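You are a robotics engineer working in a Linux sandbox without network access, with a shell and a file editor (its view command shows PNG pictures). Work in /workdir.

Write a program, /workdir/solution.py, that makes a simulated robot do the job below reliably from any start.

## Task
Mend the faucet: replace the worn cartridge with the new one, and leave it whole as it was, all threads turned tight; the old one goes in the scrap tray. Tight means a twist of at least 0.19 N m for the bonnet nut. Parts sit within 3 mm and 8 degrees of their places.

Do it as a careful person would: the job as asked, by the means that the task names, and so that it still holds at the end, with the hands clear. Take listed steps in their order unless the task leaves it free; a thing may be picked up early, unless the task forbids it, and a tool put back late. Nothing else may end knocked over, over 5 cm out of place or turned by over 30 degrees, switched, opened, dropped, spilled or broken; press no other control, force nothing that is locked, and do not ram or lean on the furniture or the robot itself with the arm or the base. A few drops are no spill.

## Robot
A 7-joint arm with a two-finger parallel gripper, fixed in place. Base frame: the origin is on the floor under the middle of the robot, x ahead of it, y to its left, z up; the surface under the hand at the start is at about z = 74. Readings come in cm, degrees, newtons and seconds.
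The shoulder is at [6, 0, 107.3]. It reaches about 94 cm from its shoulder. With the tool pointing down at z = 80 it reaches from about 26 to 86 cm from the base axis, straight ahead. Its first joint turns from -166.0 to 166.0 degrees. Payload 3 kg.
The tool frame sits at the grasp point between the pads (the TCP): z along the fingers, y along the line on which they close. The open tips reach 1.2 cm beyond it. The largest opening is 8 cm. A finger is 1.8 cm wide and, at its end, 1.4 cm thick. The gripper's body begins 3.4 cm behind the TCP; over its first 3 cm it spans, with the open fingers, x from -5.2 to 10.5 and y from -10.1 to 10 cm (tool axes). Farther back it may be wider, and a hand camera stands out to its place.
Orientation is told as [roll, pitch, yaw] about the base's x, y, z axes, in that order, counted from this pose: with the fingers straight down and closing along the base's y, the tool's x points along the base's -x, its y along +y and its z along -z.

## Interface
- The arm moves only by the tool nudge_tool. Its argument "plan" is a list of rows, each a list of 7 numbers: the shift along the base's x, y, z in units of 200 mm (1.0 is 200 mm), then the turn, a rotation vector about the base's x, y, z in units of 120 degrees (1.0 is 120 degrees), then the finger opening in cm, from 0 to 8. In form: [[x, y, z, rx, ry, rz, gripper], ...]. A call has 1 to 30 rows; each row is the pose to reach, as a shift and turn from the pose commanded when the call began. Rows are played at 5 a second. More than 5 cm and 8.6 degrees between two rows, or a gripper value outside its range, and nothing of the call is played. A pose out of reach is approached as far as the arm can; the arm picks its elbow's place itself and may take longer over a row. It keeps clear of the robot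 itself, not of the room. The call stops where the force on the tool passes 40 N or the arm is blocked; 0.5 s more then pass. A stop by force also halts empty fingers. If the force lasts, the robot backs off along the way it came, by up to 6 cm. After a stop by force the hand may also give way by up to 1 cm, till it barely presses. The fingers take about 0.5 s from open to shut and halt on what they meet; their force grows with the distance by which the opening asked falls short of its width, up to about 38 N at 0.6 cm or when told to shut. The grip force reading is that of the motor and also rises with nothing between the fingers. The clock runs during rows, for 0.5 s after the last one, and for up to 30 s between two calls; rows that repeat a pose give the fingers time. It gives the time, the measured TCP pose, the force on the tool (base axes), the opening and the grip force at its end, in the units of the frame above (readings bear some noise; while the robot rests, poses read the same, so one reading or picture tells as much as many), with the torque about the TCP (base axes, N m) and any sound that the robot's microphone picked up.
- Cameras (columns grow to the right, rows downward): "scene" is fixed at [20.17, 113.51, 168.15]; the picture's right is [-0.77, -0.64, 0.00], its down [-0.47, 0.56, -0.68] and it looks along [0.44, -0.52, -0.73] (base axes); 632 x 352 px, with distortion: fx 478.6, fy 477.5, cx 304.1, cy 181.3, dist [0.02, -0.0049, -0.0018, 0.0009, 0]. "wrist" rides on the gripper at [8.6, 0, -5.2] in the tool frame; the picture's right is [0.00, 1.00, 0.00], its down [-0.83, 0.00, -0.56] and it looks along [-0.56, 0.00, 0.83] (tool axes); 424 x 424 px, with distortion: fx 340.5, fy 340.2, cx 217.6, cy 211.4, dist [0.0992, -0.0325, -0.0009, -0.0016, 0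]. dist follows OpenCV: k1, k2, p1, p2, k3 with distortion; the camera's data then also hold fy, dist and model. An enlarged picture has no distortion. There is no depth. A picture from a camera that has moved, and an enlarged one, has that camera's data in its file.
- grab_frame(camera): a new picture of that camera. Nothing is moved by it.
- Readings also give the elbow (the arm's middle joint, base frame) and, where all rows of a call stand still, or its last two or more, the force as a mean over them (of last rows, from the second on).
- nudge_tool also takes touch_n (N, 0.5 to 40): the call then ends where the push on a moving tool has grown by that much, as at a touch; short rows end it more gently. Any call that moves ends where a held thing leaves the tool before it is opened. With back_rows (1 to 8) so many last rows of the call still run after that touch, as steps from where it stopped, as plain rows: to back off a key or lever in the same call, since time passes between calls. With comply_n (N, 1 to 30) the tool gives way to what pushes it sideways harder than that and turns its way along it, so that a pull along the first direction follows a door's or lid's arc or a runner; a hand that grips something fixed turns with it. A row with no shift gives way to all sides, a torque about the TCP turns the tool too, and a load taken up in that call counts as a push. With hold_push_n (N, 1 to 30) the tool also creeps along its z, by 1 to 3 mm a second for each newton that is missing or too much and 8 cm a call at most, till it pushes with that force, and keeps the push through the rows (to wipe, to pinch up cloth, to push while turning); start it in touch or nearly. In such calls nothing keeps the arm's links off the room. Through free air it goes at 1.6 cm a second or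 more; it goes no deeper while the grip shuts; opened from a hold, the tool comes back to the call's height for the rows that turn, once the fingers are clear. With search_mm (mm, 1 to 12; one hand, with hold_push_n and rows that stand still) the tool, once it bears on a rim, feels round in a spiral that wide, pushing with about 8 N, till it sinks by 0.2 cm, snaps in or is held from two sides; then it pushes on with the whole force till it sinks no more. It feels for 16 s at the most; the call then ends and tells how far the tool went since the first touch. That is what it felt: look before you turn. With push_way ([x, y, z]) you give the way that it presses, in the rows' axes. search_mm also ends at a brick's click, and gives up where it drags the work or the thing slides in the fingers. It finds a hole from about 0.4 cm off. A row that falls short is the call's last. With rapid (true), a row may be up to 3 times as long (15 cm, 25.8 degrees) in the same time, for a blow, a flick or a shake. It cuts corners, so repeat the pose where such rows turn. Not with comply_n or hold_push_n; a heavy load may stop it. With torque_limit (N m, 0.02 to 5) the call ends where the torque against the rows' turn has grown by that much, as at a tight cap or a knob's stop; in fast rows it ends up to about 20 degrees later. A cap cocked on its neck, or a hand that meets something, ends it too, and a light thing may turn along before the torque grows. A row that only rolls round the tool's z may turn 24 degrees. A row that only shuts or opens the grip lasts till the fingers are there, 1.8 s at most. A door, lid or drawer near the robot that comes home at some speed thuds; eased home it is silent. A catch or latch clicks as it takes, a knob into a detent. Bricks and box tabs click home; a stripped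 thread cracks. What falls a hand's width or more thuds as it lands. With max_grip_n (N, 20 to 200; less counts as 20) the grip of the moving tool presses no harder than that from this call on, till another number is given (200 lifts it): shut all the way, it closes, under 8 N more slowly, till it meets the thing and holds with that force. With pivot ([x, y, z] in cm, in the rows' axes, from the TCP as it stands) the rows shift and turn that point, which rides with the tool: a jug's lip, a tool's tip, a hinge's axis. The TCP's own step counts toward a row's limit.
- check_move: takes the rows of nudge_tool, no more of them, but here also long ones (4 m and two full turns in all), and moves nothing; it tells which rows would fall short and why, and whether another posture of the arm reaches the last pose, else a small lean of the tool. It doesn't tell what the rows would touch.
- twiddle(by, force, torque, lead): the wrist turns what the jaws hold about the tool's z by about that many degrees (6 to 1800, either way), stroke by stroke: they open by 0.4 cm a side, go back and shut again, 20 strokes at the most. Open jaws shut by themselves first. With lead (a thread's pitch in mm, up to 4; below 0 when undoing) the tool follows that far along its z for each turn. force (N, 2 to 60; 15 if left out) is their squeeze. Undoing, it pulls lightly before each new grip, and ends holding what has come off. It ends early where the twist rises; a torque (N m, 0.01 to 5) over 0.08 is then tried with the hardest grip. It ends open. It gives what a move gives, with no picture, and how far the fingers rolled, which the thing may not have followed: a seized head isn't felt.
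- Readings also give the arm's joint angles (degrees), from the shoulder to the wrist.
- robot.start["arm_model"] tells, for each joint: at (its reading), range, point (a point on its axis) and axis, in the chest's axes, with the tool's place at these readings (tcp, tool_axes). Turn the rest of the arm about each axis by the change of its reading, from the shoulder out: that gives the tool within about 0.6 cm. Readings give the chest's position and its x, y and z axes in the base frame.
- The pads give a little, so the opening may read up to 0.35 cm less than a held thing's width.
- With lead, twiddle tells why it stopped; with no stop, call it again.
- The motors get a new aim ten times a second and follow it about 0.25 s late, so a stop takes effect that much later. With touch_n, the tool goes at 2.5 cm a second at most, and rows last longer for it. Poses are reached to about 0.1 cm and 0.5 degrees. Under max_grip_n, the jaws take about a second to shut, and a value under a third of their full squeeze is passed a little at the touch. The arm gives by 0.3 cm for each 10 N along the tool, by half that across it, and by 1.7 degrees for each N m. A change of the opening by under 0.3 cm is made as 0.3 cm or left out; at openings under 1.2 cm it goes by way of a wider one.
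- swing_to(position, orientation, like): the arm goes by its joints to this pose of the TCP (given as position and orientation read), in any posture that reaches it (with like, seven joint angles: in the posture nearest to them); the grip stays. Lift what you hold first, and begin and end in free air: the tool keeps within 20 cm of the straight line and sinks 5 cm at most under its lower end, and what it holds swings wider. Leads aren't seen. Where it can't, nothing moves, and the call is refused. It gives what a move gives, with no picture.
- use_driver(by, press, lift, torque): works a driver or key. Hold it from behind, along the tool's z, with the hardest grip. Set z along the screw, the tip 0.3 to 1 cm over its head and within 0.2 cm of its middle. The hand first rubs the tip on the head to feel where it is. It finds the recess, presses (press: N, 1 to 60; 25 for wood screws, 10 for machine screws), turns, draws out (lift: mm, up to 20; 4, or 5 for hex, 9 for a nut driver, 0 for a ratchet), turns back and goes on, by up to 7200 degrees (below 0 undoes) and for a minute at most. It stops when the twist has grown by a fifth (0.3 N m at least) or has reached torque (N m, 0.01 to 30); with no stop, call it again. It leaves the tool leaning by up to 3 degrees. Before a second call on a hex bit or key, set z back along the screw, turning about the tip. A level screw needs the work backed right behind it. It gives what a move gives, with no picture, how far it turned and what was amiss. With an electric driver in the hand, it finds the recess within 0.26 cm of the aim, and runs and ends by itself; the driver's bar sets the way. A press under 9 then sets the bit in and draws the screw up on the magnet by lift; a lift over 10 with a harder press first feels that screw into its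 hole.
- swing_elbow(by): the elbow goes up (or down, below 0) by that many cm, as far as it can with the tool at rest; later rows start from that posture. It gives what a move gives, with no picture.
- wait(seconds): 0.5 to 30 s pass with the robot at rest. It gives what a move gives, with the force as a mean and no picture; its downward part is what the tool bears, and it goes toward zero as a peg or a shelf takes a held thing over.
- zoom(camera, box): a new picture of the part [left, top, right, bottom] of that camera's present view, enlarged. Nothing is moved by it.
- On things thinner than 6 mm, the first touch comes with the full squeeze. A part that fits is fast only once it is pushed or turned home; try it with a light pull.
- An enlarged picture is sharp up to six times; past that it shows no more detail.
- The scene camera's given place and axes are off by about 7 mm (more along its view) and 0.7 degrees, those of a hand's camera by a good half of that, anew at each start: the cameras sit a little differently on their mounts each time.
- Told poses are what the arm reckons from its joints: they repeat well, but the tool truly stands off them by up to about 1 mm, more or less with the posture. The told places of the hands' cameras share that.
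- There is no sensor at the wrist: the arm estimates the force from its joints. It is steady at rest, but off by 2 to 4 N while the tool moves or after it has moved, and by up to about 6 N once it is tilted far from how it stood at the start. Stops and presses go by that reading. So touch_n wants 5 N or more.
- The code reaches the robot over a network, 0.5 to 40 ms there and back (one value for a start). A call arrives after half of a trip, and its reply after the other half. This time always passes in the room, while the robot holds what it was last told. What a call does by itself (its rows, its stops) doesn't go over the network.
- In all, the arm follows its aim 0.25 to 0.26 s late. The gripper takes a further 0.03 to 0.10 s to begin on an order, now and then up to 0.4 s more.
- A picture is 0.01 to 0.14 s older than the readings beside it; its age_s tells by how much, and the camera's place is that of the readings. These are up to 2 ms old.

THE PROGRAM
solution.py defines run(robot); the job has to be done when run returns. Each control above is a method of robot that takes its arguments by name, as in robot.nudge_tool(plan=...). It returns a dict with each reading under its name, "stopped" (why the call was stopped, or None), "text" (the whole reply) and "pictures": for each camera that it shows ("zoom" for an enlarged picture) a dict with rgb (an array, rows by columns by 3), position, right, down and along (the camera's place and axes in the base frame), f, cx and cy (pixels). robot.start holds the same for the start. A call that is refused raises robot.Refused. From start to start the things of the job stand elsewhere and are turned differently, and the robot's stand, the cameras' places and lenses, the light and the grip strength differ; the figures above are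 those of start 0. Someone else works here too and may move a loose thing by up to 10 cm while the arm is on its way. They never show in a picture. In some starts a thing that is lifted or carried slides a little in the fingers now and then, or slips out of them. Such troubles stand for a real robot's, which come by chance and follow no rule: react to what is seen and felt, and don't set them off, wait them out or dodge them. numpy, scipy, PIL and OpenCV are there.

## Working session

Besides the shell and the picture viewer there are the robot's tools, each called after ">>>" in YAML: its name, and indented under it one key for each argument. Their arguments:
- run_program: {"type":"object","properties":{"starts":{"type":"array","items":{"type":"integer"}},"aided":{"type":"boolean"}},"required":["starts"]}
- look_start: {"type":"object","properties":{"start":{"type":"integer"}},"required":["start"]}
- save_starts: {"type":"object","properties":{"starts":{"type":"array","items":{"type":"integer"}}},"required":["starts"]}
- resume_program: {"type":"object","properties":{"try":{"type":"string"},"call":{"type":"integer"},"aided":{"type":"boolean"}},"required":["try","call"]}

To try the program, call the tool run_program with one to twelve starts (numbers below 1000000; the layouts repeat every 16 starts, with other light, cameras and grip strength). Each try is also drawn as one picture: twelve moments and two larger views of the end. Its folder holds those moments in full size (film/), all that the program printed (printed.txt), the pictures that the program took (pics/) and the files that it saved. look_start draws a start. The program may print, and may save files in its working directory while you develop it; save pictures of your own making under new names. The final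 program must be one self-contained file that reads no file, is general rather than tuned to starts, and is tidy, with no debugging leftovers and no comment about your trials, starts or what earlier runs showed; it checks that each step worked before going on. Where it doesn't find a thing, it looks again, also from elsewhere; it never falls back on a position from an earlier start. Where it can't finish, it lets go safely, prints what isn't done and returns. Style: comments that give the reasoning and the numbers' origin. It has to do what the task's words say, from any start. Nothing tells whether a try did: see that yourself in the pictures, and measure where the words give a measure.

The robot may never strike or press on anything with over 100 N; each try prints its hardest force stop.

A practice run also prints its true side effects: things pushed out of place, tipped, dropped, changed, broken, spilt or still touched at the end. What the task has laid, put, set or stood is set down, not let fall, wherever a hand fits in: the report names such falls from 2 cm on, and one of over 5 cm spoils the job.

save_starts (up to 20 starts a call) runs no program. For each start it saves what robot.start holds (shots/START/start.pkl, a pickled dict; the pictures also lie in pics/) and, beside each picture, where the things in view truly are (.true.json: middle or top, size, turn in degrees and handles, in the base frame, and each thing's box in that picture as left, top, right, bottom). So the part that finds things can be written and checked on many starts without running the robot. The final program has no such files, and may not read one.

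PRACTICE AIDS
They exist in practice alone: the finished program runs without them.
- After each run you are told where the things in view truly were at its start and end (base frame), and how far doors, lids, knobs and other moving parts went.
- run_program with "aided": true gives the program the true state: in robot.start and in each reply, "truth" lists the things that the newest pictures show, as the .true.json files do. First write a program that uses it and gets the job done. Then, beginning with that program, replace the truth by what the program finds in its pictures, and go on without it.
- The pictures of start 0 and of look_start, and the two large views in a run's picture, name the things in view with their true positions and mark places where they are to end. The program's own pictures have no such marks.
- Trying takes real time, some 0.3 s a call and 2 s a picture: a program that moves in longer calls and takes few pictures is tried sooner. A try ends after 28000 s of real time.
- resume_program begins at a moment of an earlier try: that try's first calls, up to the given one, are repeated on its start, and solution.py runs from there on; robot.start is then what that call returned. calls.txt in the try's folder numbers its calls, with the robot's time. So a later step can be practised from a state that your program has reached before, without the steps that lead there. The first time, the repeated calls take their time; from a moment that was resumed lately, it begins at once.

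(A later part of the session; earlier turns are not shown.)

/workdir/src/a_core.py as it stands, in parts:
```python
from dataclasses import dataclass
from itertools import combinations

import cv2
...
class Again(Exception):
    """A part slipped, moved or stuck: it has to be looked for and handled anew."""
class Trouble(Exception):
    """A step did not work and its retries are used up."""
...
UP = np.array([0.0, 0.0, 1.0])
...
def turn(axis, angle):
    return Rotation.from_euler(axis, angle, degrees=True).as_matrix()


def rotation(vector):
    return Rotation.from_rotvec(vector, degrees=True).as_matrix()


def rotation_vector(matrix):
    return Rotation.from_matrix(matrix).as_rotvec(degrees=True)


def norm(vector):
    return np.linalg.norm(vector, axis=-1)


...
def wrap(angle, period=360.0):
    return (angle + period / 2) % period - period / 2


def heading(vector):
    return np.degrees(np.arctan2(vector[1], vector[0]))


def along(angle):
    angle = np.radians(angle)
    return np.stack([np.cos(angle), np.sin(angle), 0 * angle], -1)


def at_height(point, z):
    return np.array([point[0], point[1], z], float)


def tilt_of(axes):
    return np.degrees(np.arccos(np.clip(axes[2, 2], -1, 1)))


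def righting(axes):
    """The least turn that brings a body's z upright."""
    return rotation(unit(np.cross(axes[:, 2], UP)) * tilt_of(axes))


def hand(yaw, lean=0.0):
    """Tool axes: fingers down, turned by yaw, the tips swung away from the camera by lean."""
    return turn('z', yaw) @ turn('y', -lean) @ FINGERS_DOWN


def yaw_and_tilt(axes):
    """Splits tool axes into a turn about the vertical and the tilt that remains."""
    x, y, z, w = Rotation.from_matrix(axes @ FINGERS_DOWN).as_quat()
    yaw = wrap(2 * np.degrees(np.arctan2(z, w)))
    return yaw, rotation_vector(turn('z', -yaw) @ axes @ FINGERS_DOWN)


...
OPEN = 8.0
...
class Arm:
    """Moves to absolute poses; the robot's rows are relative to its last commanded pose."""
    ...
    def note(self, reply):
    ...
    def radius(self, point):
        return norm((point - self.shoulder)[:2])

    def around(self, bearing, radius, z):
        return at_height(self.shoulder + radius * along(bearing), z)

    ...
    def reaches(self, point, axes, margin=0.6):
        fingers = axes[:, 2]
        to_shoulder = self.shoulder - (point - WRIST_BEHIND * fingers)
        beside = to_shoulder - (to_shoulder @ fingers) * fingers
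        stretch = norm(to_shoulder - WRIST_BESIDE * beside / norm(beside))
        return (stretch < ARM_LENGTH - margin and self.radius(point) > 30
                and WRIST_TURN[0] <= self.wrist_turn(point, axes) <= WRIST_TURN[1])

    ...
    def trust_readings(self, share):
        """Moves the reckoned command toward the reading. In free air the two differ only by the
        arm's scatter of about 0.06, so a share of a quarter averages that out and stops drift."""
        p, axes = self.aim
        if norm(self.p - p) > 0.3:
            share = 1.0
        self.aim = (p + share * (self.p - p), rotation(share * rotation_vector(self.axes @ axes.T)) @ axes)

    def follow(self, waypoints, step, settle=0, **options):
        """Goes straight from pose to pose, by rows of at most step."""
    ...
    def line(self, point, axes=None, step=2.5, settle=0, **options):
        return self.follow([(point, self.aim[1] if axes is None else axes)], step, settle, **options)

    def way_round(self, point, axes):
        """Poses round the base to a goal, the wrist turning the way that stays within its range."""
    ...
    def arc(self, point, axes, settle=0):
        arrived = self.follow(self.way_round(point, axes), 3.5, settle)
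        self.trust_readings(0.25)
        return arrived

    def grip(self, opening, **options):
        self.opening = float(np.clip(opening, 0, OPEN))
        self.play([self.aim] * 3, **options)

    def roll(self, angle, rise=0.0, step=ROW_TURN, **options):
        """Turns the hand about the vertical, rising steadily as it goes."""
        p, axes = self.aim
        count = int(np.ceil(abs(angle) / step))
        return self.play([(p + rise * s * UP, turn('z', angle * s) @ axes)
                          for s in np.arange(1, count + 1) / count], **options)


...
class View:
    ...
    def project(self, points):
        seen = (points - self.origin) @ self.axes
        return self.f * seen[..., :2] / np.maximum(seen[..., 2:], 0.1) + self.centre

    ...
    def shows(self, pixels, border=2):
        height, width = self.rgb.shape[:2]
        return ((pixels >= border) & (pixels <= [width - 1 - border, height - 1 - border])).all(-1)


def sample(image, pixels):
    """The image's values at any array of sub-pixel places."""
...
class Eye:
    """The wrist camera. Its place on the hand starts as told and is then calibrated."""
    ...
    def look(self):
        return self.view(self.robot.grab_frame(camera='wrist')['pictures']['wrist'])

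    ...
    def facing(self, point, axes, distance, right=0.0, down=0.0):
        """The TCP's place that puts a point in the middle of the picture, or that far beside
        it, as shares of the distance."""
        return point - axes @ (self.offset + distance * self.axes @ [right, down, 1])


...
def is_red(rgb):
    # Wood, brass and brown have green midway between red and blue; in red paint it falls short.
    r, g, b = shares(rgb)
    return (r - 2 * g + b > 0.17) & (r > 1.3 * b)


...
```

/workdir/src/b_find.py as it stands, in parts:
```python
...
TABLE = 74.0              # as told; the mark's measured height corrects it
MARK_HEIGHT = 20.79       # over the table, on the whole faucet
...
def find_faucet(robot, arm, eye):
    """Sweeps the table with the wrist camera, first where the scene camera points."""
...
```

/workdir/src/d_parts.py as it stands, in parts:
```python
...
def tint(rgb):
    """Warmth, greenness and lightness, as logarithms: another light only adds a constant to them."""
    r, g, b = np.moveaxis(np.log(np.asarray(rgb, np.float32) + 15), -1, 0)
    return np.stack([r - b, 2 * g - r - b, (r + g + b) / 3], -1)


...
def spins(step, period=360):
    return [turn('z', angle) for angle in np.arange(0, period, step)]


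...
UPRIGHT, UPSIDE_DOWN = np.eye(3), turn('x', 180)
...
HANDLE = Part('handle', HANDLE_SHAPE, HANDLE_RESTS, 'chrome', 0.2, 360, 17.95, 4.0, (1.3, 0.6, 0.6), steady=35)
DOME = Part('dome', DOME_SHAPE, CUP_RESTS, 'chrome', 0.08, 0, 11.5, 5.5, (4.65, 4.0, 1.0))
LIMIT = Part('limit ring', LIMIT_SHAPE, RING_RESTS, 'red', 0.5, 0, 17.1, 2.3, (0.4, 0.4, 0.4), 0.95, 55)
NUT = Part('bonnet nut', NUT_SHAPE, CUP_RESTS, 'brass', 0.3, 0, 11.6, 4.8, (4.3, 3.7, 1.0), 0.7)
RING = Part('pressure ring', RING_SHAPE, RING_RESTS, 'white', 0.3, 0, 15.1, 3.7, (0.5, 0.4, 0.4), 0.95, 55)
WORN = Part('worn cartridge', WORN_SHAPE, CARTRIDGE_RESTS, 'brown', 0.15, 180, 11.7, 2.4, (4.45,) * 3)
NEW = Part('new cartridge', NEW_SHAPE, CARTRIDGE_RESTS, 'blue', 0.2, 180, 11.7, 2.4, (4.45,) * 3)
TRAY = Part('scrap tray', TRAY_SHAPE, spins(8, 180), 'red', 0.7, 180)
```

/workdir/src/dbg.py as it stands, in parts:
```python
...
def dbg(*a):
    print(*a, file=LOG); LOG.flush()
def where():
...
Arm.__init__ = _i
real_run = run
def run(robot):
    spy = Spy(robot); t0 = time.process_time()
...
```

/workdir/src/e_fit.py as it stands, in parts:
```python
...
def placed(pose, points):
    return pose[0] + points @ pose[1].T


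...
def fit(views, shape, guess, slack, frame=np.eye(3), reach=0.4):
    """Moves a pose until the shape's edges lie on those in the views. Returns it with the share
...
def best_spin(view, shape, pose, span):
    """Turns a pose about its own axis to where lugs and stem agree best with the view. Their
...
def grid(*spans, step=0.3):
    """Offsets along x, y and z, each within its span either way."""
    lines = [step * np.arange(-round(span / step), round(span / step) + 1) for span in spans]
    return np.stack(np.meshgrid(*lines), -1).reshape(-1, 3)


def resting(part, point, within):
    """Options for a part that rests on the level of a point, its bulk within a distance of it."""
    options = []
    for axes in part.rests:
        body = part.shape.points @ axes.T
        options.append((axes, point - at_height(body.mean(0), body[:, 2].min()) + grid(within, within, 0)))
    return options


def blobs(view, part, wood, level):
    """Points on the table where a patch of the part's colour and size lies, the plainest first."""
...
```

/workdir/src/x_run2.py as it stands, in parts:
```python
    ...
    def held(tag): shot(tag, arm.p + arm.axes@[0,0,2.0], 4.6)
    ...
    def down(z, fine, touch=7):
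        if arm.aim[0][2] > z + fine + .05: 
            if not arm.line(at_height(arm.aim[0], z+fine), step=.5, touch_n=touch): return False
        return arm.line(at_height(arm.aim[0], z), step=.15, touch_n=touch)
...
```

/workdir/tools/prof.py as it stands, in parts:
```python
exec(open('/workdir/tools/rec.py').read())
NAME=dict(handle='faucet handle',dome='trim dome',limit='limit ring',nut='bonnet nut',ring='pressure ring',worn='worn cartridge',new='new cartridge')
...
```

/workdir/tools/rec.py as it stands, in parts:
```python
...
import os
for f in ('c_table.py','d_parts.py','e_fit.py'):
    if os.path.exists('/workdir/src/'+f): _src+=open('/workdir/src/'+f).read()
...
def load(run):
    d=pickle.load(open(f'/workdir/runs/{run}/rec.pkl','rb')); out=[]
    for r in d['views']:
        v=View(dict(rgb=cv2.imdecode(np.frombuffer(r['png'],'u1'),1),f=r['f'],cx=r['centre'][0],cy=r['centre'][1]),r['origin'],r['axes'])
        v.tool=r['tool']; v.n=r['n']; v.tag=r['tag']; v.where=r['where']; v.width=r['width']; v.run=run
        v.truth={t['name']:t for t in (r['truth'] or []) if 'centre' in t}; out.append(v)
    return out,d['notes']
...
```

```bash
cd /workdir && git mv 2>/dev/null; mv src/c_table.py dev/c_table_old.py; cat > src/f_bench.py <<'E'


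# ----------------------------------------------------- what stands on the table

STEM_TOP = 19.9       # over the table, in the faucet
CRUISE = 10.0         # nothing travels lower over the table: a cartridge stands 8.2 high


@dataclass
class Box:
    """Something in the way: a rectangle seen from above, between two heights."""
    middle: np.ndarray
    heading: float
    half: tuple
    bottom: float
    top: float
    rounding: float = 0.0
    hollow: bool = False      # only its walls count

    def outside(self, points):
        local = abs(((points - self.middle) @ turn('z', self.heading))[..., :2]) - self.half + self.rounding
        return norm(np.maximum(local, 0)) + np.minimum(local.max(-1), 0) - self.rounding

    def beside(self, points):
        return abs(self.outside(points) + 0.3) - 0.3 if self.hollow else self.outside(points)

    def gap(self, points):
        return np.maximum(self.beside(points), np.maximum(points[..., 2] - self.top, self.bottom - points[..., 2]))


def box_round(part, pose):
    points = placed(pose, part.shape.points)
    middle, size, angle = cv2.minAreaRect(points[:, :2].astype(np.float32))
    rounding = min(size) / 2 if part is not TRAY and abs(pose[1][2, 2]) > 0.9 else 0.0
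    return Box(at_height(middle, 0), angle, np.array(size) / 2, points[:, 2].min(), points[:, 2].max(),
               rounding, hollow=part is TRAY)


def lattice(xs, ys, zs):
    return np.stack(np.meshgrid(xs, ys, zs), -1).reshape(-1, 3)


# Points on the hand's outside, in tool axes.
HAND_BODY = np.vstack([
    lattice(np.linspace(-3.0, 3.0, 5), np.linspace(-10.1, 10.1, 15), [-3.4, -6.2, -9.0]),
    lattice(np.linspace(-5.2, 10.5, 12), [-1.7, 0, 1.7], [-3.4, -7.0]),       # camera and its bracket
    lattice([-5.5, 0, 5.5], [-4, 0, 4], [-12.0, -15.0, -18.0])])              # wrist


def finger_points(opening):
    half = opening / 2
    return np.vstack([lattice([-0.9, 0.9], [-half - 1.4, -half, half, half + 1.4], [1.2]),
                      lattice([-1.1, 1.1], [-half - 2.6, half + 2.6], [-1.5])])


class Bench:
    """The faucet's place, where each part was last seen, and a 1 cm map of the bare table."""

    def __init__(self, arm, squares, views):
        # Seen from the spout, red is on the right; the mark lies 0.93 in front of the axis.
        self.spout = heading(squares[1] - squares[0]) + 90
        self.level = squares[:, 2].mean() - MARK_HEIGHT
        self.foot = at_height(squares.mean(0) - 0.93 * along(self.spout), self.level)
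        self.poses = {part: self.seat(part) for part in (WORN, RING, NUT, LIMIT, DOME, HANDLE)}

        steps = np.arange(-100.0, 101.0)
        self.cells = at_height(arm.shoulder, self.level) + lattice(steps, steps, [0]).reshape(201, 201, 3)
        self.radius = norm((self.cells - arm.shoulder)[..., :2])
        # Most of what the first views show is table.
        colours = np.vstack([self.colours(view)[1] for view in views])
        self.wood = np.median(tint(colours), 0)
        self.warmth = np.median(colours[:, 0] - colours[:, 2])
        self.bare = np.zeros(self.radius.shape, bool)
        for view in views:
            self.see(view)

    def colours(self, view):
        pixels = view.project(self.cells)
        shown = view.shows(pixels)
        return shown, sample(cv2.GaussianBlur(view.rgb, (0, 0), 1.5), pixels[shown]).astype(np.float32)

    def see(self, view):
        """Notes bare table. Wood keeps its red less blue in sun and shade; floor and paper
        stay under two thirds of it."""
        shown, colours = self.colours(view)
        self.bare[shown] |= (colours[:, 0] - colours[:, 2] > 0.68 * self.warmth) & ~is_red(colours)

    def lookup(self, values, points):
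        index = np.clip(np.rint(points[..., :2] - self.cells[0, 0, :2]), 0, 200).astype(int)
        return values[index[..., 1], index[..., 0]]

    def room(self):
        """For each cell, how far the bare table extends all round it."""
        return cv2.distanceTransform(cv2.medianBlur(self.bare.astype(np.uint8), 3), cv2.DIST_L2, 5)

    def ground(self):
        """For each cell, how high unknown things may stand there. They are taken to rise from
        their outline as the instruction card does: at 60 degrees, up to 26."""
        known = np.any([box.outside(self.cells) < 2 for box in self.boxes()], 0)
        inward = cv2.distanceTransform((~(self.bare | known)).astype(np.uint8), cv2.DIST_L2, 5)
        return self.level + np.clip(1.73 * (inward - 0.8), 0, 26)

    def seat(self, part):
        """A part's pose in the faucet: the lever points along the spout, the lugs across it."""
        return self.foot + part.seat * UP, turn('z', self.spout + (0 if part is HANDLE else 90))

    def on_post(self, pose):
        return norm((pose[0] - self.foot)[:2]) < 3 and pose[0][2] > self.level + 10

    def boxes(self, without=()):
        """The faucet's block, body and spout, and the parts."""
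        z = self.level
        return [Box(self.foot, self.spout, (5.0, 7.0), z, z + 3),
                Box(self.foot, self.spout, (2.8, 2.8), z, z + 13, rounding=2.8),
                Box(self.foot + 7.9 * along(self.spout), self.spout, (5.5, 1.7), z + 7.4, z + 12.1),
                *(box_round(part, pose) for part, pose in self.poses.items() if part not in without)]

    def supports(self, point, within=0.0):
        """The levels of the surfaces that come within a distance of a point: table, block, tray."""
        raised = [(self.boxes()[0], 3.0)] + [(box_round(TRAY, pose), 0.4) for pose in [self.poses.get(TRAY)] if pose]
        levels = [self.level + rise for box, rise in raised if box.outside(point) < within]
        return levels + [self.level] * all(box.outside(point) > -within for box, _ in raised)

    def in_tray(self, part, pose):
        points = placed(pose, part.shape.points)
        return box_round(TRAY, self.poses[TRAY]).outside(points).max() < 0.2 and points[:, 2].min() < self.level + 1

    def headroom(self, points, ground):
        """How much higher these points have to be to pass over everything with 1.5 to spare."""
        tops = np.maximum(self.lookup(ground, points) + 1.5, self.level + CRUISE)
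        for box in self.boxes():
            tops = np.where(box.outside(points) < 2.5, np.maximum(tops, box.top + 1.5), tops)
        return (tops - points[..., 2]).max(-1)

    def free_spots(self, reach_out):
        """Places to put a thing that extends by reach_out, the best first: with room for the hand,
        which is 10 long to each side, well within the arm's reach, and near the faucet."""
        cells = self.cells[::2, ::2][(self.radius[::2, ::2] > 38) & (self.radius[::2, ::2] < 70)]
        room, boxes = self.room(), self.boxes()

        def spare(points):
            # The hand's body passes over whatever is no higher than 4.
            gaps = [box.outside(points) + 5 * (box.top < self.level + 4) for box in boxes]
            return np.minimum(np.min(gaps, 0), self.lookup(room, points) + 2.5)
        score = np.minimum(np.minimum(spare(cells), spare(cells + reach_out) + 4), 13.5)
        score -= 0.05 * norm(cells - self.foot)
        return cells[np.argsort(-score)[:40]]

    def lookouts(self, near):
        """Points 16 apart that cover the table within reach, the nearest first."""
        near_wood = cv2.dilate(self.bare.astype(np.uint8), np.ones((5, 5))) > 0
        cells = self.cells[::16, ::16][(near_wood & (abs(self.radius - 60) < 26))[::16, ::16]]
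        return cells[np.argsort(norm(cells - near))]
E
cat > src/g_job.py <<'E'


# ------------------------------------------------------------------- the job

SEEN = 0.45           # a part that is there scores 0.55 and more in an enlarged picture
TOUCH = 7.0           # N; the force reading wanders by up to 4 while the arm moves
PLAY = 2.2            # the open fingers are this much wider than the part
ENGAGED = 0.8         # a part that catches on an edge stays 1 or more above its seat
# How far a fit may move a pose: three shifts, three turns.
ON_TABLE = (0.4, 0.4, 0.04, 1, 1, 8)
ON_POST = (0.1, 0.1, 0.4, 3, 3, 8)
ANYHOW = (0.5, 0.5, 0.5, 10, 10, 10)
UNMOVED = (0.06, 0.1, 0.06, 1, 1.5, 3)        # this and the next along the tool's axes
SLID = (0.3, 0.1, 0.3, 2, 8, 8)


def better(plain, other):
    """Of two (pose, score), the plain one unless the other is clearly better."""
    return other if other[1] > plain[1] + 0.03 else plain


class Mender:
    def __init__(self, robot):
        self.robot = robot
        self.arm = Arm(robot)
        self.eye = Eye(robot, self.arm)
        self.bench = None
        self.held = None      # the part in the fingers
        self.hold = None      # its pose in tool axes

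    def survey(self):
        arm = self.arm
        squares = find_faucet(self.robot, arm, self.eye)
        views = []
        for bearing in arm.bearing(squares[0]) + np.array([30, 0, -30, -60]):
            arm.arc(arm.around(bearing, 36, TABLE + 38), hand(bearing), settle=1)
            views.append(self.eye.look())
        self.bench = bench = Bench(arm, squares, views)
        # With the camera over the spout it sees the lever and its mark while the handle is held.
        self.yaw = bench.spout + 180
        for part in (TRAY, NEW):
            hints = [point for view in views for point in self.likely_places(view, part)[:1]]
            bench.poses[part] = self.search(part, min(hints, key=lambda p: norm(p - bench.foot), default=bench.foot))

    # ---- moving

    def body(self):
        """Points on the hand and on what it holds, in tool axes."""
        load = [placed(self.hold, self.held.shape.points[::4])] if self.held else []
        return np.vstack([HAND_BODY, finger_points(max(self.arm.opening, self.arm.width)), *load])

    def check(self, arrived):
        """Ends the step if the load is gone or the arm did not get where it was sent."""
        arm, bench = self.arm, self.bench
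        if self.held and (not arrived or arm.width < self.held.width - 0.5):
            arm.note(self.robot.wait(seconds=1.0))
            if arm.width < 0.4:
                part, self.held = self.held, None
                # Until it is seen again, take it to be where it would be most in the way.
                near_post = norm((arm.p - bench.foot)[:2]) < 8
                bench.poses[part] = (bench.foot + STEM_TOP * UP if near_post else at_height(arm.p, bench.level), UPRIGHT)
                raise Again(f'the {part.name} slipped out of the fingers')
        if not arrived:
            raise Again('the arm was stopped on its way')

    def travel(self, point, axes):
        """Goes to a pose: up, round the base as low as is safe, and down."""
        arm = self.arm
        if norm((point - arm.aim[0])[:2]) < 1.5 and norm(rotation_vector(axes @ arm.aim[1].T)) < 10:
            way = [(at_height(point, max(point[2], arm.aim[0][2])), axes)]
        else:
            way = arm.way_round(point, axes)
            body, ground = self.body(), self.bench.ground()
            heights = np.array([p[2] + self.bench.headroom(p + body @ a.T, ground) for p, a in way])
            heights = np.max([np.pad(heights, 1, 'edge')[i:i + len(way)] for i in range(3)], 0)
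            way = [(at_height(p, z), a) for (p, a), z in zip(way, heights)]
            way[-1] = (at_height(point, max(point[2], heights[-1])), axes)
        arrived = arm.follow(way + [(point, axes)], 3.5, settle=2)
        arm.trust_readings(0.25)
        self.check(arrived)

    def feel_to(self, point, step):
        """Goes straight to a point until something is touched. True if nothing was."""
        arrived = self.arm.line(point, step=step, touch_n=TOUCH)
        self.check(arrived or 'left the tool' not in self.arm.text)
        return arrived

    def rise(self, by):
        self.check(self.arm.line(at_height(self.arm.aim[0], self.arm.p[2] + by), step=1.5))

    def let_go(self):
        """Takes the push off the held part, opens and draws the fingers up past it."""
        arm, part = self.arm, self.held
        self.rise(0.05)
        self.bench.poses[part] = self.load_pose()
        self.held = None
        arm.grip(arm.width + PLAY)
        self.rise(4)

    # ---- looking

    def face(self, point, distance, turned=0):
        """Brings the camera to look at a point from about that far. False if it cannot."""
        arm = self.arm
        axes = hand(self.yaw + turned)
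        places = [self.eye.facing(point, axes, distance) - back * along(arm.bearing(point)) for back in range(0, 14, 2)]
        body, ground = self.body() @ axes.T, self.bench.ground()
        for place in places:
            place[2] += max(self.bench.headroom(place + body, ground), 0)
            if arm.reaches(place, axes):
                if not self.held:
                    arm.opening = OPEN
                self.travel(place, axes)
                return True
        return False

    def zoom(self, point, radius):
        view = self.eye.zoom(point, radius)
        self.bench.see(view)
        return view

    def likely_places(self, view, part):
        bench = self.bench
        table = cv2.dilate(bench.bare.astype(np.uint8), np.ones((13, 13)))
        return [point for point in blobs(view, part, bench.wood, bench.level)
                if bench.lookup(table, point) and 28 < self.arm.radius(point) < 92]

    def look_at(self, part, point):
        """Looks for a part that lies in any way within about 3 of a point. Gives (pose, score)."""
        within = 4.5 if part is HANDLE else 2.7
        view = self.zoom(point + UP * part.shape.radius / 2, min(part.shape.size + 3, 10))
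        levels = [self.bench.level] if part is TRAY else self.bench.supports(point, within)
        options = [option for level in levels for option in resting(part, at_height(point, level), within)]
        flat = recognise(view, part, self.bench.wood, options, ON_TABLE)
        pose, score = better(flat, recognise(view, part, self.bench.wood, [as_option(flat[0])], ANYHOW))
        return (best_spin(view, part.shape, pose, 90) if part is NEW and tilt_of(pose[1]) < 10 else pose), score

    def look_on_post(self, part):
        """Looks for a part anywhere on the faucet's axis, straight or askew. Gives (pose, score)."""
        bench = self.bench
        seat, axes = bench.seat(part)
        above = bench.poses[part][0][2] - seat[2] > ENGAGED
        self.travel(at_height(seat, bench.level + (30 if above else 23.5)), hand(self.yaw))
        view = self.zoom(seat + part.shape.middle + 2 * above * UP, 4.6 + 2 * above)
        column = seat + np.arange(-0.15, STEM_TOP - part.seat + 0.5, 0.15)[:, None] * UP
        turns = spins(15, part.period) if part.period else [UPRIGHT]
        straight = recognise(view, part, bench.wood, [(axes @ t, places) for t in turns
                                                      for places in (column[:8], column[8:])], ON_POST)
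        if straight[1] > SEEN + 0.1:
            return straight
        tilts = [rotation(tilt * along(side)) for tilt in (12, 25, 40) for side in range(0, 360, 45)] + [UPSIDE_DOWN]
        middles = (column[::2, None] + part.shape.middle + grid(0.9, 0.9, 0)).reshape(-1, 3)
        options = [(tilt @ axes @ t, middles - tilt @ part.shape.middle) for tilt in tilts for t in turns[::2]]
        return better(straight, recognise(view, part, bench.wood, options, ANYHOW))

    def search(self, part, near):
        """Looks all over the table for a part, beginning near a point, and from several sides."""
        bench = self.bench
        lookouts = bench.lookouts(near)
        tour = ([(near, 0), (near, 75)] + [(point, 0) for point in lookouts[:6]] + [(near, -75), (near, 150)]
                + [(point, 0) for point in lookouts[6:]] + [(point, 75) for point in lookouts])
        for point, turned in tour:
            if not self.face(point, 28, turned):
                continue
            view = self.eye.look()
            bench.see(view)
            hints = [self.look_at(part, place) for place in self.likely_places(view, part)[:4]]
            for hint, score in sorted(hints, key=lambda entry: -entry[1])[:2]:
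                # What only looks like the part from one side is not in the same place from another.
                middle = placed(hint, part.shape.points.mean(0))
                if score > SEEN - 0.1 and any(self.face(middle, 17 + part.shape.size, turned + by) for by in (-30, 30, 0)):
                    pose, score = self.look_at(part, middle)
                    if score > SEEN and norm(placed(pose, part.shape.points.mean(0)) - middle) < 1.2:
                        return pose
        raise Trouble(f'the {part.name} was not found')

    def locate(self, part):
        """A part's pose now: it is looked for where it should be, then everywhere."""
        bench = self.bench
        last = bench.poses[part]
        point = at_height(placed(last, part.shape.points.mean(0)), bench.level)
        if bench.on_post(last):
            pose, score = self.look_on_post(part)
        else:
            self.face(point + part.shape.middle, 17 + part.shape.size)
            pose, score = self.look_at(part, point)
        if score < SEEN:
            del bench.poses[part]
            pose = self.search(part, point)
        bench.poses[part] = pose
        return pose

    def still_there(self, part, pose):
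        """Looks whether a part on the table is where it was, and gives its pose more exactly."""
        view = self.zoom(placed(pose, part.shape.middle), min(1.2 * part.shape.size + 0.6, 5.5))
        option = [(pose[1], pose[0] + grid(0.6, 0.6, 0))]
        pose, score = better(recognise(view, part, self.bench.wood, option, ON_TABLE),
                             recognise(view, part, self.bench.wood, option, ANYHOW))
        if score < SEEN:
            raise Again(f'the {part.name} is no longer where it was')
        self.bench.poses[part] = pose
        return pose

    def load_pose(self):
        return placed((self.arm.p, self.arm.axes), self.hold[0]), self.arm.axes @ self.hold[1]

    def measure_load(self):
        """Looks how the held part sits in the fingers now, for it may have slid or turned."""
        arm, part, wood = self.arm, self.held, self.bench.wood
        self.check(True)
        view = self.eye.zoom(arm.p + 2 * arm.axes[:, 2], 4.8)
        pose = self.load_pose()
        pads = arm.p + part.depth * arm.axes[:, 2]

        def slid(tilts, shifts):
            turns = [rotation(tilt * arm.axes[:, 1]) for tilt in tilts]
            return recognise(view, part, wood, [(t @ pose[1], pads + t @ (pose[0] - pads) + shifts @ arm.axes.T)
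                                                for t in turns], SLID, arm.axes, tries=4)
        found = better(recognise(view, part, wood, [as_option(pose)], UNMOVED, arm.axes),
                       slid(range(-20, 21, 10), grid(0.9, 0, 1.2)))
        if found[1] < SEEN:
            found = better(found, slid(range(-90, 91, 10), grid(2.1, 0, 3.3) + 1.5 * UP))
        if found[1] > SEEN - 0.1:
            pose = found[0]
            if part is NEW:
                pose = fit([view], part.shape, best_spin(view, part.shape, pose, 45), UNMOVED, arm.axes, 0.05)[0]
            self.hold = (arm.axes.T @ (pose[0] - arm.p), arm.axes.T @ pose[1])

    # ---- taking a part

    def clearances(self, point, axes, opening, boxes, ground):
        """The hand's least gap to known things, and its body's height over the table."""
        body = point + HAND_BODY @ axes.T
        points = np.vstack([body, point + finger_points(opening) @ axes.T])
        return min(box.gap(points).min() for box in boxes), (body[:, 2] - self.bench.lookup(ground, body)).min()

    def choose_grasp(self, part, pose):
        """The hand's pose for taking a part, and the direction from which it comes."""
        arm, bench = self.arm, self.bench
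        stance = int(round(tilt_of(pose[1]) / 90))        # standing, lying, upside down
        pinch = placed(pose, part.pinch[stance] * UP)
        if part is HANDLE:
            # Standing, it is taken across the lever. Otherwise along it, below its root, so that
            # leaning the hand rolls it over.
            yaws = heading(pose[1][:, 0]) + np.array([90, 270] if stance else [180])
        elif stance == 1:
            yaws = heading(pose[1][:, 2]) + np.array([0, 180])
        else:
            yaws = self.yaw + np.arange(0, 360, 15)
        on_post = bench.on_post(pose)
        boxes = bench.boxes([p for p, at in bench.poses.items() if p is part or on_post and bench.on_post(at)])
        ground = bench.ground()
        lowest = placed(pose, part.shape.points)[:, 2].min()
        grasps = []
        for yaw, lean in product(yaws, [0] if on_post else range(-45, 46, 5 if stance else 15)):
            axes = hand(yaw, lean)
            point = pinch - part.depth * axes[:, 2]
            too_low = lowest + 0.15 - (point + finger_points(0) @ axes.T)[:, 2].min()
            point = point + max(too_low, 0) * UP
            way = [point, point - 4 * axes[:, 2], point - 8 * axes[:, 2], point - 8 * axes[:, 2] + 6 * UP]
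            if too_low > 0.45 or not all(arm.reaches(p, axes) for p in way):
                continue
            gap, height = np.min([self.clearances(p, axes, part.width + PLAY, boxes, ground) for p in way], 0)
            # The hand can lean far with its camera up, but little with it down. So a part that has
            # to be stood up is taken with its top toward the camera, and as near the palm as may be.
            top = pose[1][:, 2] @ axes
            swing = np.degrees(np.arctan2(top[0], -top[2]))
            effort = abs(lean) if stance == 0 or part is WORN else max(swing, -1.5 * swing)
            if gap > 0.1 and height > 0.6:
                grasps.append((effort + 0.02 * abs(wrap(yaw - self.yaw)) - 60 * min(gap, 1.5), point, axes))
        if not grasps:
            raise Trouble(f'the hand cannot get at the {part.name}')
        return min(grasps, key=lambda grasp: grasp[0])[1:]

    def pick(self, part, pose):
        arm, bench = self.arm, self.bench
        point, axes = self.choose_grasp(part, pose)
        on_post = bench.on_post(pose)
        # The tips come level with the part's top when the hand is this far back.
        clear = 1.2 + ((point - placed(pose, part.shape.points)) @ axes[:, 2]).max()
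        arm.opening = min(part.width + PLAY, OPEN)
        self.travel(point - (clear + 4.5) * axes[:, 2], axes)
        for back in (clear + 0.7, 0):
            if not on_post:
                seen = self.still_there(part, pose)
                point, pose = point + placed(seen, part.shape.middle) - placed(pose, part.shape.middle), seen
            if not self.feel_to(point - back * axes[:, 2], 0.4):
                raise Again(f'the hand met something over the {part.name}')
        if not on_post:
            pose = self.still_there(part, pose)
        # Closing centres the part between the pads.
        offset = arm.axes.T @ (pose[0] - arm.p)
        offset[1] -= (placed(pose, part.shape.middle) - arm.p) @ arm.axes[:, 1]
        hold = (offset, arm.axes.T @ pose[1])
        arm.grip(0, max_grip_n=200)
        if abs(arm.width - part.width) > 0.5:
            raise Again(f'the fingers missed the {part.name}')
        if part is NUT and self.is_engaged(part, pose):
            self.unscrew()
        self.held, self.hold = part, hold
        del bench.poses[part]
        if on_post:
            self.check(arm.line(at_height(arm.aim[0], arm.p[2] + 1.5), step=0.3))
            lowest = placed(self.load_pose(), part.shape.points)[:, 2].min()
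            self.rise(max(bench.level + (14.5 if part in (WORN, NEW) else STEM_TOP + 1.5) - lowest, 0))
        else:
            self.check(arm.line(arm.aim[0] - 6 * axes[:, 2], step=1.5))

    # ---- putting a part somewhere

    def hand_for(self, pose):
        """The hand's pose that gives the held part this pose."""
        axes = pose[1] @ self.hold[1].T
        return pose[0] - axes @ self.hold[0], axes

    def choose_placing(self, part, spots):
        """The pose in which the held part is let go: upright if the hand can lean that far,
        else on its side, from where the next grasp can stand it up."""
        arm, bench = self.arm, self.bench
        stances = []
        for lean in range(-70, 31, 5):
            axes = hand(self.yaw, lean) @ self.hold[1]
            if part in (RING, LIMIT) and tilt_of(axes) > 90:      # alike on both sides
                tilt = 180 - tilt_of(axes)
            else:
                tilt = tilt_of(axes)
                axes = righting(axes) @ axes if tilt < 4 else axes
            aside = abs(tilt - 93) + (0 if part is WORN else 100)
            stances.append((tilt if tilt < part.steady else aside if abs(tilt - 93) < 14 else 200 + abs(lean), axes))
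        boxes, ground = bench.boxes(), bench.ground()
        for _, stance in sorted(stances, key=lambda entry: entry[0]):
            for spot, turned in product(spots, (0, 30, -30, 60, -60, 90, 120, 150, 180)):
                axes = turn('z', turned) @ stance
                points = part.shape.points @ axes.T
                pose = spot - at_height(axes @ part.shape.middle, points[:, 2].min()), axes
                point, tool = self.hand_for(pose)
                if ((point + np.vstack([HAND_BODY, finger_points(0) + [0, 0, -0.4]]) @ tool.T)[:, 2].min()
                        < spot[2] + 0.4):
                    break
                if arm.reaches(point, tool) and arm.reaches(point + (CRUISE + 2) * UP, tool):
                    gap, height = self.clearances(point, tool, part.width + PLAY, boxes, ground)
                    if min(gap, height + 0.4, *(box.gap(pose[0] + points).min() for box in boxes)) > 0.7:
                        return pose
        raise Trouble(f'there is no room to put the {part.name}')

    def set_down(self, part, spots):
        """Lowers the held part until it touches, on the first of the spots that will do."""
        self.measure_load()
        point, axes = self.hand_for(self.choose_placing(part, spots))
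        self.travel(point + CRUISE * UP, axes)
        self.measure_load()
        pose = self.choose_placing(part, [min(spots, key=lambda spot: norm(spot - self.load_pose()[0])), *spots])
        point, axes = self.hand_for(pose)
        self.travel(point + 5 * UP, axes)
        if self.feel_to(point + 1.2 * UP, 0.4):
            self.feel_to(point - 1.5 * UP, 0.15)
        if self.arm.p[2] > point[2] + 1:
            self.rise(4)
            raise Again(f'the {part.name} met something on its way down')
        self.let_go()

    def park(self, part):
        self.set_down(part, self.bench.free_spots(8 * along(self.bench.spout) * (part is HANDLE)))

    def scrap(self, part):
        place, axes = self.locate(TRAY)
        spots = place + 0.4 * UP + grid(3, 2, 0, step=1) @ axes.T
        self.set_down(part, spots[np.argsort(norm(spots - place))])

    def seating(self, part):
        """The pose in its seat that the hand can give the held part, or None if it is held amiss."""
        arm, bench = self.arm, self.bench
        pinch = placed(self.hold, part.pinch[0] * UP) - [0, 0, part.depth]
        if norm(pinch) > 1.0 or self.hold[1][2, 2] > -0.75 or abs(arm.width - part.width) > 0.5:
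            return None
        place, axes = bench.seat(part)
        if not part.period:
            axes = hand(self.yaw) @ self.hold[1]
            axes = righting(axes) @ axes
        boxes, ground = bench.boxes([p for p, at in bench.poses.items() if bench.on_post(at)])[2:], bench.ground()
        poses = [(place, t @ axes) for t in spins(part.period or 30)]
        for pose in sorted(poses, key=lambda pose: abs(wrap(yaw_and_tilt(self.hand_for(pose)[1])[0] - self.yaw))):
            point, tool = self.hand_for(pose)
            if (arm.reaches(point, tool) and arm.reaches(point + 10 * UP, tool)
                    and min(self.clearances(point, tool, part.width + PLAY, boxes, ground)) > 0.5):
                return pose
        return None

    def insert(self, part):
        """Lowers the held part into its seat. Where it catches, it is tried a little aside."""
        arm = self.arm
        height = 2.8 if part is NEW else STEM_TOP + 1.5 - part.seat
        # The fits leave about 0.05 of play all round, and the lugs 2 degrees.
        misses = [(0, 0), (0, 0)] + [(0.1 * along(side), 0) for side in (0, 180, 90, 270)]
        misses += [(0, spin) for spin in (3, -3, 6, -6) if part.period]
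        misses += [(0.2 * along(side), 0) for side in range(0, 360, 45)]
        for attempt, (shift, spin) in enumerate([misses[0]] + misses):
            self.measure_load()
            seat = self.seating(part)
            if seat is None:
                return self.park(part) if attempt == 0 else self.withdraw(part)
            point, axes = self.hand_for((seat[0] + shift, turn('z', spin) @ seat[1]))
            self.travel(point + height * UP, axes)
            if attempt > 0:
                self.feel_to(point - 0.4 * UP, 0.18)
                if arm.p[2] - point[2] < ENGAGED:
                    return self.let_go()
                height = arm.p[2] - point[2] + 0.5
                self.rise(0.5)
        self.withdraw(part)

    def withdraw(self, part):
        """Takes a part that does not go in off the faucet again, for a new grasp."""
        self.rise(9)
        self.park(part)

    # ---- nut and dome

    def height_in_seat(self, part, pose):
        return pose[0][2] - self.bench.seat(part)[0][2]

    def is_engaged(self, part, pose):
        askew = wrap(heading(pose[1][:, 0]) - heading(self.bench.seat(part)[1][:, 0]), part.period) if part.period else 0
        return (self.bench.on_post(pose) and self.height_in_seat(part, pose) < ENGAGED
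                and tilt_of(pose[1]) < 7 and abs(askew) < 7)

    def grip_nut(self, wrist, height, force):
        """Takes the nut anew, with the wrist at one end of its range."""
        arm, bench = self.arm, self.bench
        arm.grip(NUT.width + PLAY)
        point = bench.seat(NUT)[0] + (height + NUT.pinch[0] + NUT.depth) * UP
        self.check(arm.arc(point, hand(arm.bearing(point) + wrist)))
        arm.grip(0, max_grip_n=force)

    def unscrew(self):
        """Undoes the nut until a light pull lifts it. The thread rises 0.1 in a 240 degree stroke."""
        arm = self.arm
        for stroke in range(10):
            self.grip_nut(-70, min(0.1 * stroke, 0.5), 200)
            self.check(arm.roll(32, step=4) and arm.roll(208, 0.1))
            height = arm.aim[0][2]
            if arm.line(arm.aim[0] + UP, step=0.1, touch_n=TOUCH):
                return
            arm.line(at_height(arm.aim[0], height))
        raise Trouble('the bonnet nut does not come off')

    def release_twist(self):
        """Opens the fingers and tells the twist that they held. The torque reading drifts with the
        arm's posture, so only its change at rest counts."""
        holding = self.arm.torque[2]
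        self.arm.grip(NUT.width + PLAY)
        return holding - self.arm.torque[2]

    def tighten(self):
        """Runs the nut down with a light grip, which slips at about 0.2 N m, then pulls it tight."""
        arm = self.arm
        for stroke in range(10):
            self.grip_nut(170, max(0.4 - 0.1 * stroke, 0), 20)
            self.check(arm.line(arm.aim[0] - 0.08 * UP) and arm.roll(-240, -0.1))
            if self.release_twist() > 0.12:
                break
        # The twist rises to 0.4 N m, as the nut was found, within 24 degrees.
        for _ in range(4):
            self.grip_nut(60, 0, 200)
            self.check(arm.roll(-30, step=3))
            twist = self.release_twist()
            if twist > 0.27:
                print(f'the bonnet nut holds {twist:.2f} N m')
                return self.rise(5)
        self.rise(5)
        raise Again('the bonnet nut does not get tight')

    def press_dome(self):
        """Presses on the dome's cone with the fingertips until it snaps home, at 25 N at most."""
        arm, bench = self.arm, self.bench
        arm.opening = 3.6
        self.travel(bench.seat(DOME)[0] + 9.5 * UP, hand(self.yaw))
        self.feel_to(arm.aim[0] - 3 * UP, 0.18)
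        for _ in range(10):
            if 'snap' in arm.text or arm.force[2] > 30 or not arm.line(arm.aim[0] - 0.15 * UP, step=0.08):
                break
        self.rise(4)

    # ---- the steps

    def bring(self, part, put, is_there, fasten=None):
        """Handles a part until a look shows that it is where it belongs."""
        for _ in range(12):
            try:
                if not self.held:
                    pose = self.locate(part)
                    if is_there(part, pose):
                        if fasten is None or fasten(part):
                            return
                        pose = self.bench.poses[part]
                    self.pick(part, pose)
                put(part)
            except Again as mishap:
                print(f'{mishap}; trying again')
                self.back_off()
        raise Trouble(f'the {part.name} did not get to its place')

    def back_off(self):
        """Opens empty fingers and draws the hand back from whatever it was near."""
        arm = self.arm
        if not self.held:
            arm.grip(max(arm.opening, arm.width + PLAY))
        arm.line(arm.p - 4 * arm.axes[:, 2] if not self.held else arm.p + UP, arm.axes, step=1.0)

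    def fasten(self, part):
        """Makes an engaged part fast. True if it then sits within the task's 0.3, with a margin."""
        if part is NUT:
            self.tighten()
        elif part is DOME:
            self.press_dome()
        pose = self.locate(part) if part in (NUT, DOME) else self.bench.poses[part]
        return self.is_engaged(part, pose) and self.height_in_seat(part, pose) < 0.25

    def is_off(self, part, pose):
        return not self.bench.on_post(pose)

    def is_scrapped(self, part, pose):
        if not self.is_off(part, pose):
            return False
        self.locate(TRAY)
        return self.bench.in_tray(part, pose)

    def steps(self):
        yield 'find the faucet, the tray and the new cartridge', self.survey
        for part in (HANDLE, DOME, LIMIT, NUT, RING):
            yield f'take off the {part.name}', partial(self.bring, part, self.park, self.is_off)
        yield 'put the worn cartridge in the tray', partial(self.bring, WORN, self.scrap, self.is_scrapped)
        for part in (NEW, RING, NUT, LIMIT, DOME, HANDLE):
            yield f'fit the {part.name}', partial(self.bring, part, self.insert, self.is_engaged, self.fasten)
        yield 'check the tray', partial(self.bring, WORN, self.scrap, self.is_scrapped)

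    def stand_clear(self):
        """Puts down whatever is still held, and lifts the hand away from the work."""
        arm = self.arm
        for _ in range(3):
            with suppress(Again, Trouble, self.robot.Refused):
                if self.held:
                    self.park(self.held)
        with suppress(Again, self.robot.Refused):
            if self.bench:
                bearing = arm.bearing(self.bench.foot)
                self.travel(arm.around(bearing, 42, TABLE + 36), hand(bearing))


def run(robot):
    mender = Mender(robot)
    steps = list(mender.steps())
    try:
        while steps:
            steps[0][1]()
            del steps[0]
        print('the faucet is mended')
    except (Trouble, Again, robot.Refused) as trouble:
        print(f'{trouble}. Not done:', '; '.join(name for name, _ in steps))
    mender.stand_clear()
E
python3 - <<'E'
s=open('/workdir/src/a_core.py').read()
s=s.replace("from dataclasses import dataclass\nfrom itertools import combinations\n","from contextlib import suppress\nfrom dataclasses import dataclass\nfrom functools import partial\nfrom itertools import combinations, product\n")
open('/workdir/src/a_core.py','w').write(s)
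s=open('/workdir/src/e_fit.py').read()
s=s.replace('''def resting(''','''def as_option(pose):
    return pose[1], pose[0][None]


def resting(''')
open('/workdir/src/e_fit.py','w').write(s)
s=open('/workdir/tools/rec.py').read()
s=s.replace("('c_table.py','d_parts.py','e_fit.py')","('d_parts.py','e_fit.py','f_bench.py','g_job.py')")
s=s.replace("v.truth={t","v.info=r.get('info'); v.truth={t")
open('/workdir/tools/rec.py','w').write(s)
s=open('/workdir/src/dbg.py').read()
s=s.replace("real_run = run\n",'''NAME = {'handle': 'faucet handle', 'dome': 'trim dome'}
def _err(part, pose):
    t = TRUTH.get(NAME.get(part.name, part.name))
    c = placed(pose, part.shape.middle + ([3.6, 0, 0] if part is HANDLE else 0))
    s = 'at %s tilt %.1f yaw %.1f' % (c, tilt_of(pose[1]), heading(pose[1][:, 0]))
    return s if t is None else s + ' err %s tilt %s' % (c - t['centre'], t['tilt'])
def _wrap(name, show):
    f = getattr(Mender, name)
    def g(self, *a):
        if a and isinstance(a[0], Part): NOTES['tag'] = name + ':' + a[0].name
        elif self.held: NOTES['tag'] = name + ':' + self.held.name
        r = f(self, *a); dbg('   #', name, show(self, a, r)); return r
    setattr(Mender, name, g)
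def _seen(self, a, r):
    REC[-1]['info'] = (a[0].name, r[0], r[1]); return '%s %.2f %s' % (a[0].name, r[1], _err(a[0], r[0]))
_wrap('look_at', _seen); _wrap('look_on_post', _seen)
_LAST = [0]
_rec = recognise
def recognise(*a, **k):
    r = _rec(*a, **k); _LAST.append(r[1]); return r
_wrap('still_there', lambda s, a, r: _seen(s, a, (r, max(_LAST[-2:]))))
_wrap('measure_load', lambda s, a, r: _seen(s, (s.held,), (s.load_pose(), max(_LAST[-2:]))) + ' pinch %s %.2f/%.2f' % (placed(s.hold, s.held.pinch[0]*UP) - [0, 0, s.held.depth], *_LAST[-2:]))
_wrap('choose_grasp', lambda s, a, r: '%s %s yaw %.0f tilt %s' % (a[0].name, r[0], *yaw_and_tilt(r[1])))
_wrap('choose_placing', lambda s, a, r: '%s %s tilt %.0f hand yaw %.0f tilt %s' % (a[0].name, r[0], tilt_of(r[1]), *yaw_and_tilt(s.hand_for(r)[1])))
_wrap('release_twist', lambda s, a, r: '%.2f' % r)
def _surveyed(s, a, r):
    NOTES.update(F=s.bench.foot, psi=s.yaw, wood=s.bench.wood); return '%s spout %.1f mount %s' % (s.bench.foot, s.bench.spout, s.eye.offset - s.eye.told[0])
_wrap('survey', _surveyed)
_print = print
def print(*a, **k):
    _print(*a, **k)
    if 'file' not in k: dbg('   # PRINT', *a)
real_run = run
''')
open('/workdir/src/dbg.py','w').write(s)
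E
cat > mk.sh <<'E'
#!/bin/bash
# mk.sh [extra files]: development build
cd /workdir; ./build.sh src/a_core.py src/b_find.py src/d_parts.py src/e_fit.py src/f_bench.py src/g_job.py "$@"
E
chmod +x mk.sh; ./mk.sh src/dbg.py
```

```text
built 1563 lines
```

>>> run_program:
  starts: [48,51]
  aided: true

```text
start 48: the program ran to its end; ended at 281 s after 172 calls; force stops 0; side effects: none; picture: runs/025_start48/film.png
truly, at the start (base frame, cm): new cartridge middle [73.1, 33.8, 78.1], turned 94.0 degrees; faucet handle middle [61.4, 50.0, 93.2], turned -90.0 degrees; trim dome middle [65.0, 50.0, 88.7], turned -90.0 degrees; scrap tray top [53.7, 34.6, 74.4], turned 100.0 degrees
truly, at the end (base frame, cm): new cartridge middle [73.1, 33.8, 78.1], turned 94.0 degrees; faucet handle middle [61.4, 50.0, 93.2], turned -90.0 degrees; trim dome middle [65.0, 50.0, 88.7], turned -90.0 degrees; scrap tray top [53.7, 34.6, 74.4], turned 100.0 degrees; scrap tray middle [53.7, 34.6, 75.5], turned 100.0 degrees
the hand cannot get at the handle. Not done: take off the handle; take off the dome; take off the limit ring; take off the bonnet nut; take off the pressure ring; put the worn cartridge in the tray; fit the new cartridge; fit the pressure ring; fit the bonnet nut; fit the limit ring; fit the dome; fit the handle; check the tray

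start 51: the program ran to its end; ended at 722 s after 413 calls; force stops 0; side effects: none; picture: runs/025_start51/film.png
truly, at the start (base frame, cm): new cartridge middle [62.4, 30.1, 78.1], turned -74.0 degrees; faucet handle middle [54.0, 46.9, 93.2], turned -45.0 degrees; trim dome middle [56.6, 49.5, 88.7], turned -45.0 degrees; scrap tray top [80.6, 26.9, 74.4], turned -45.0 degrees
truly, at the end (base frame, cm): faucet handle middle [54.0, 46.9, 93.3], turned -45.0 degrees; trim dome middle [56.6, 49.5, 88.7], turned -45.0 degrees; worn cartridge middle [80.7, 27.1, 78.5], turned -44.0 degrees; scrap tray top [80.6, 26.9, 74.4], turned -45.0 degrees
the bonnet nut holds 0.35 N m
the faucet is mended
```

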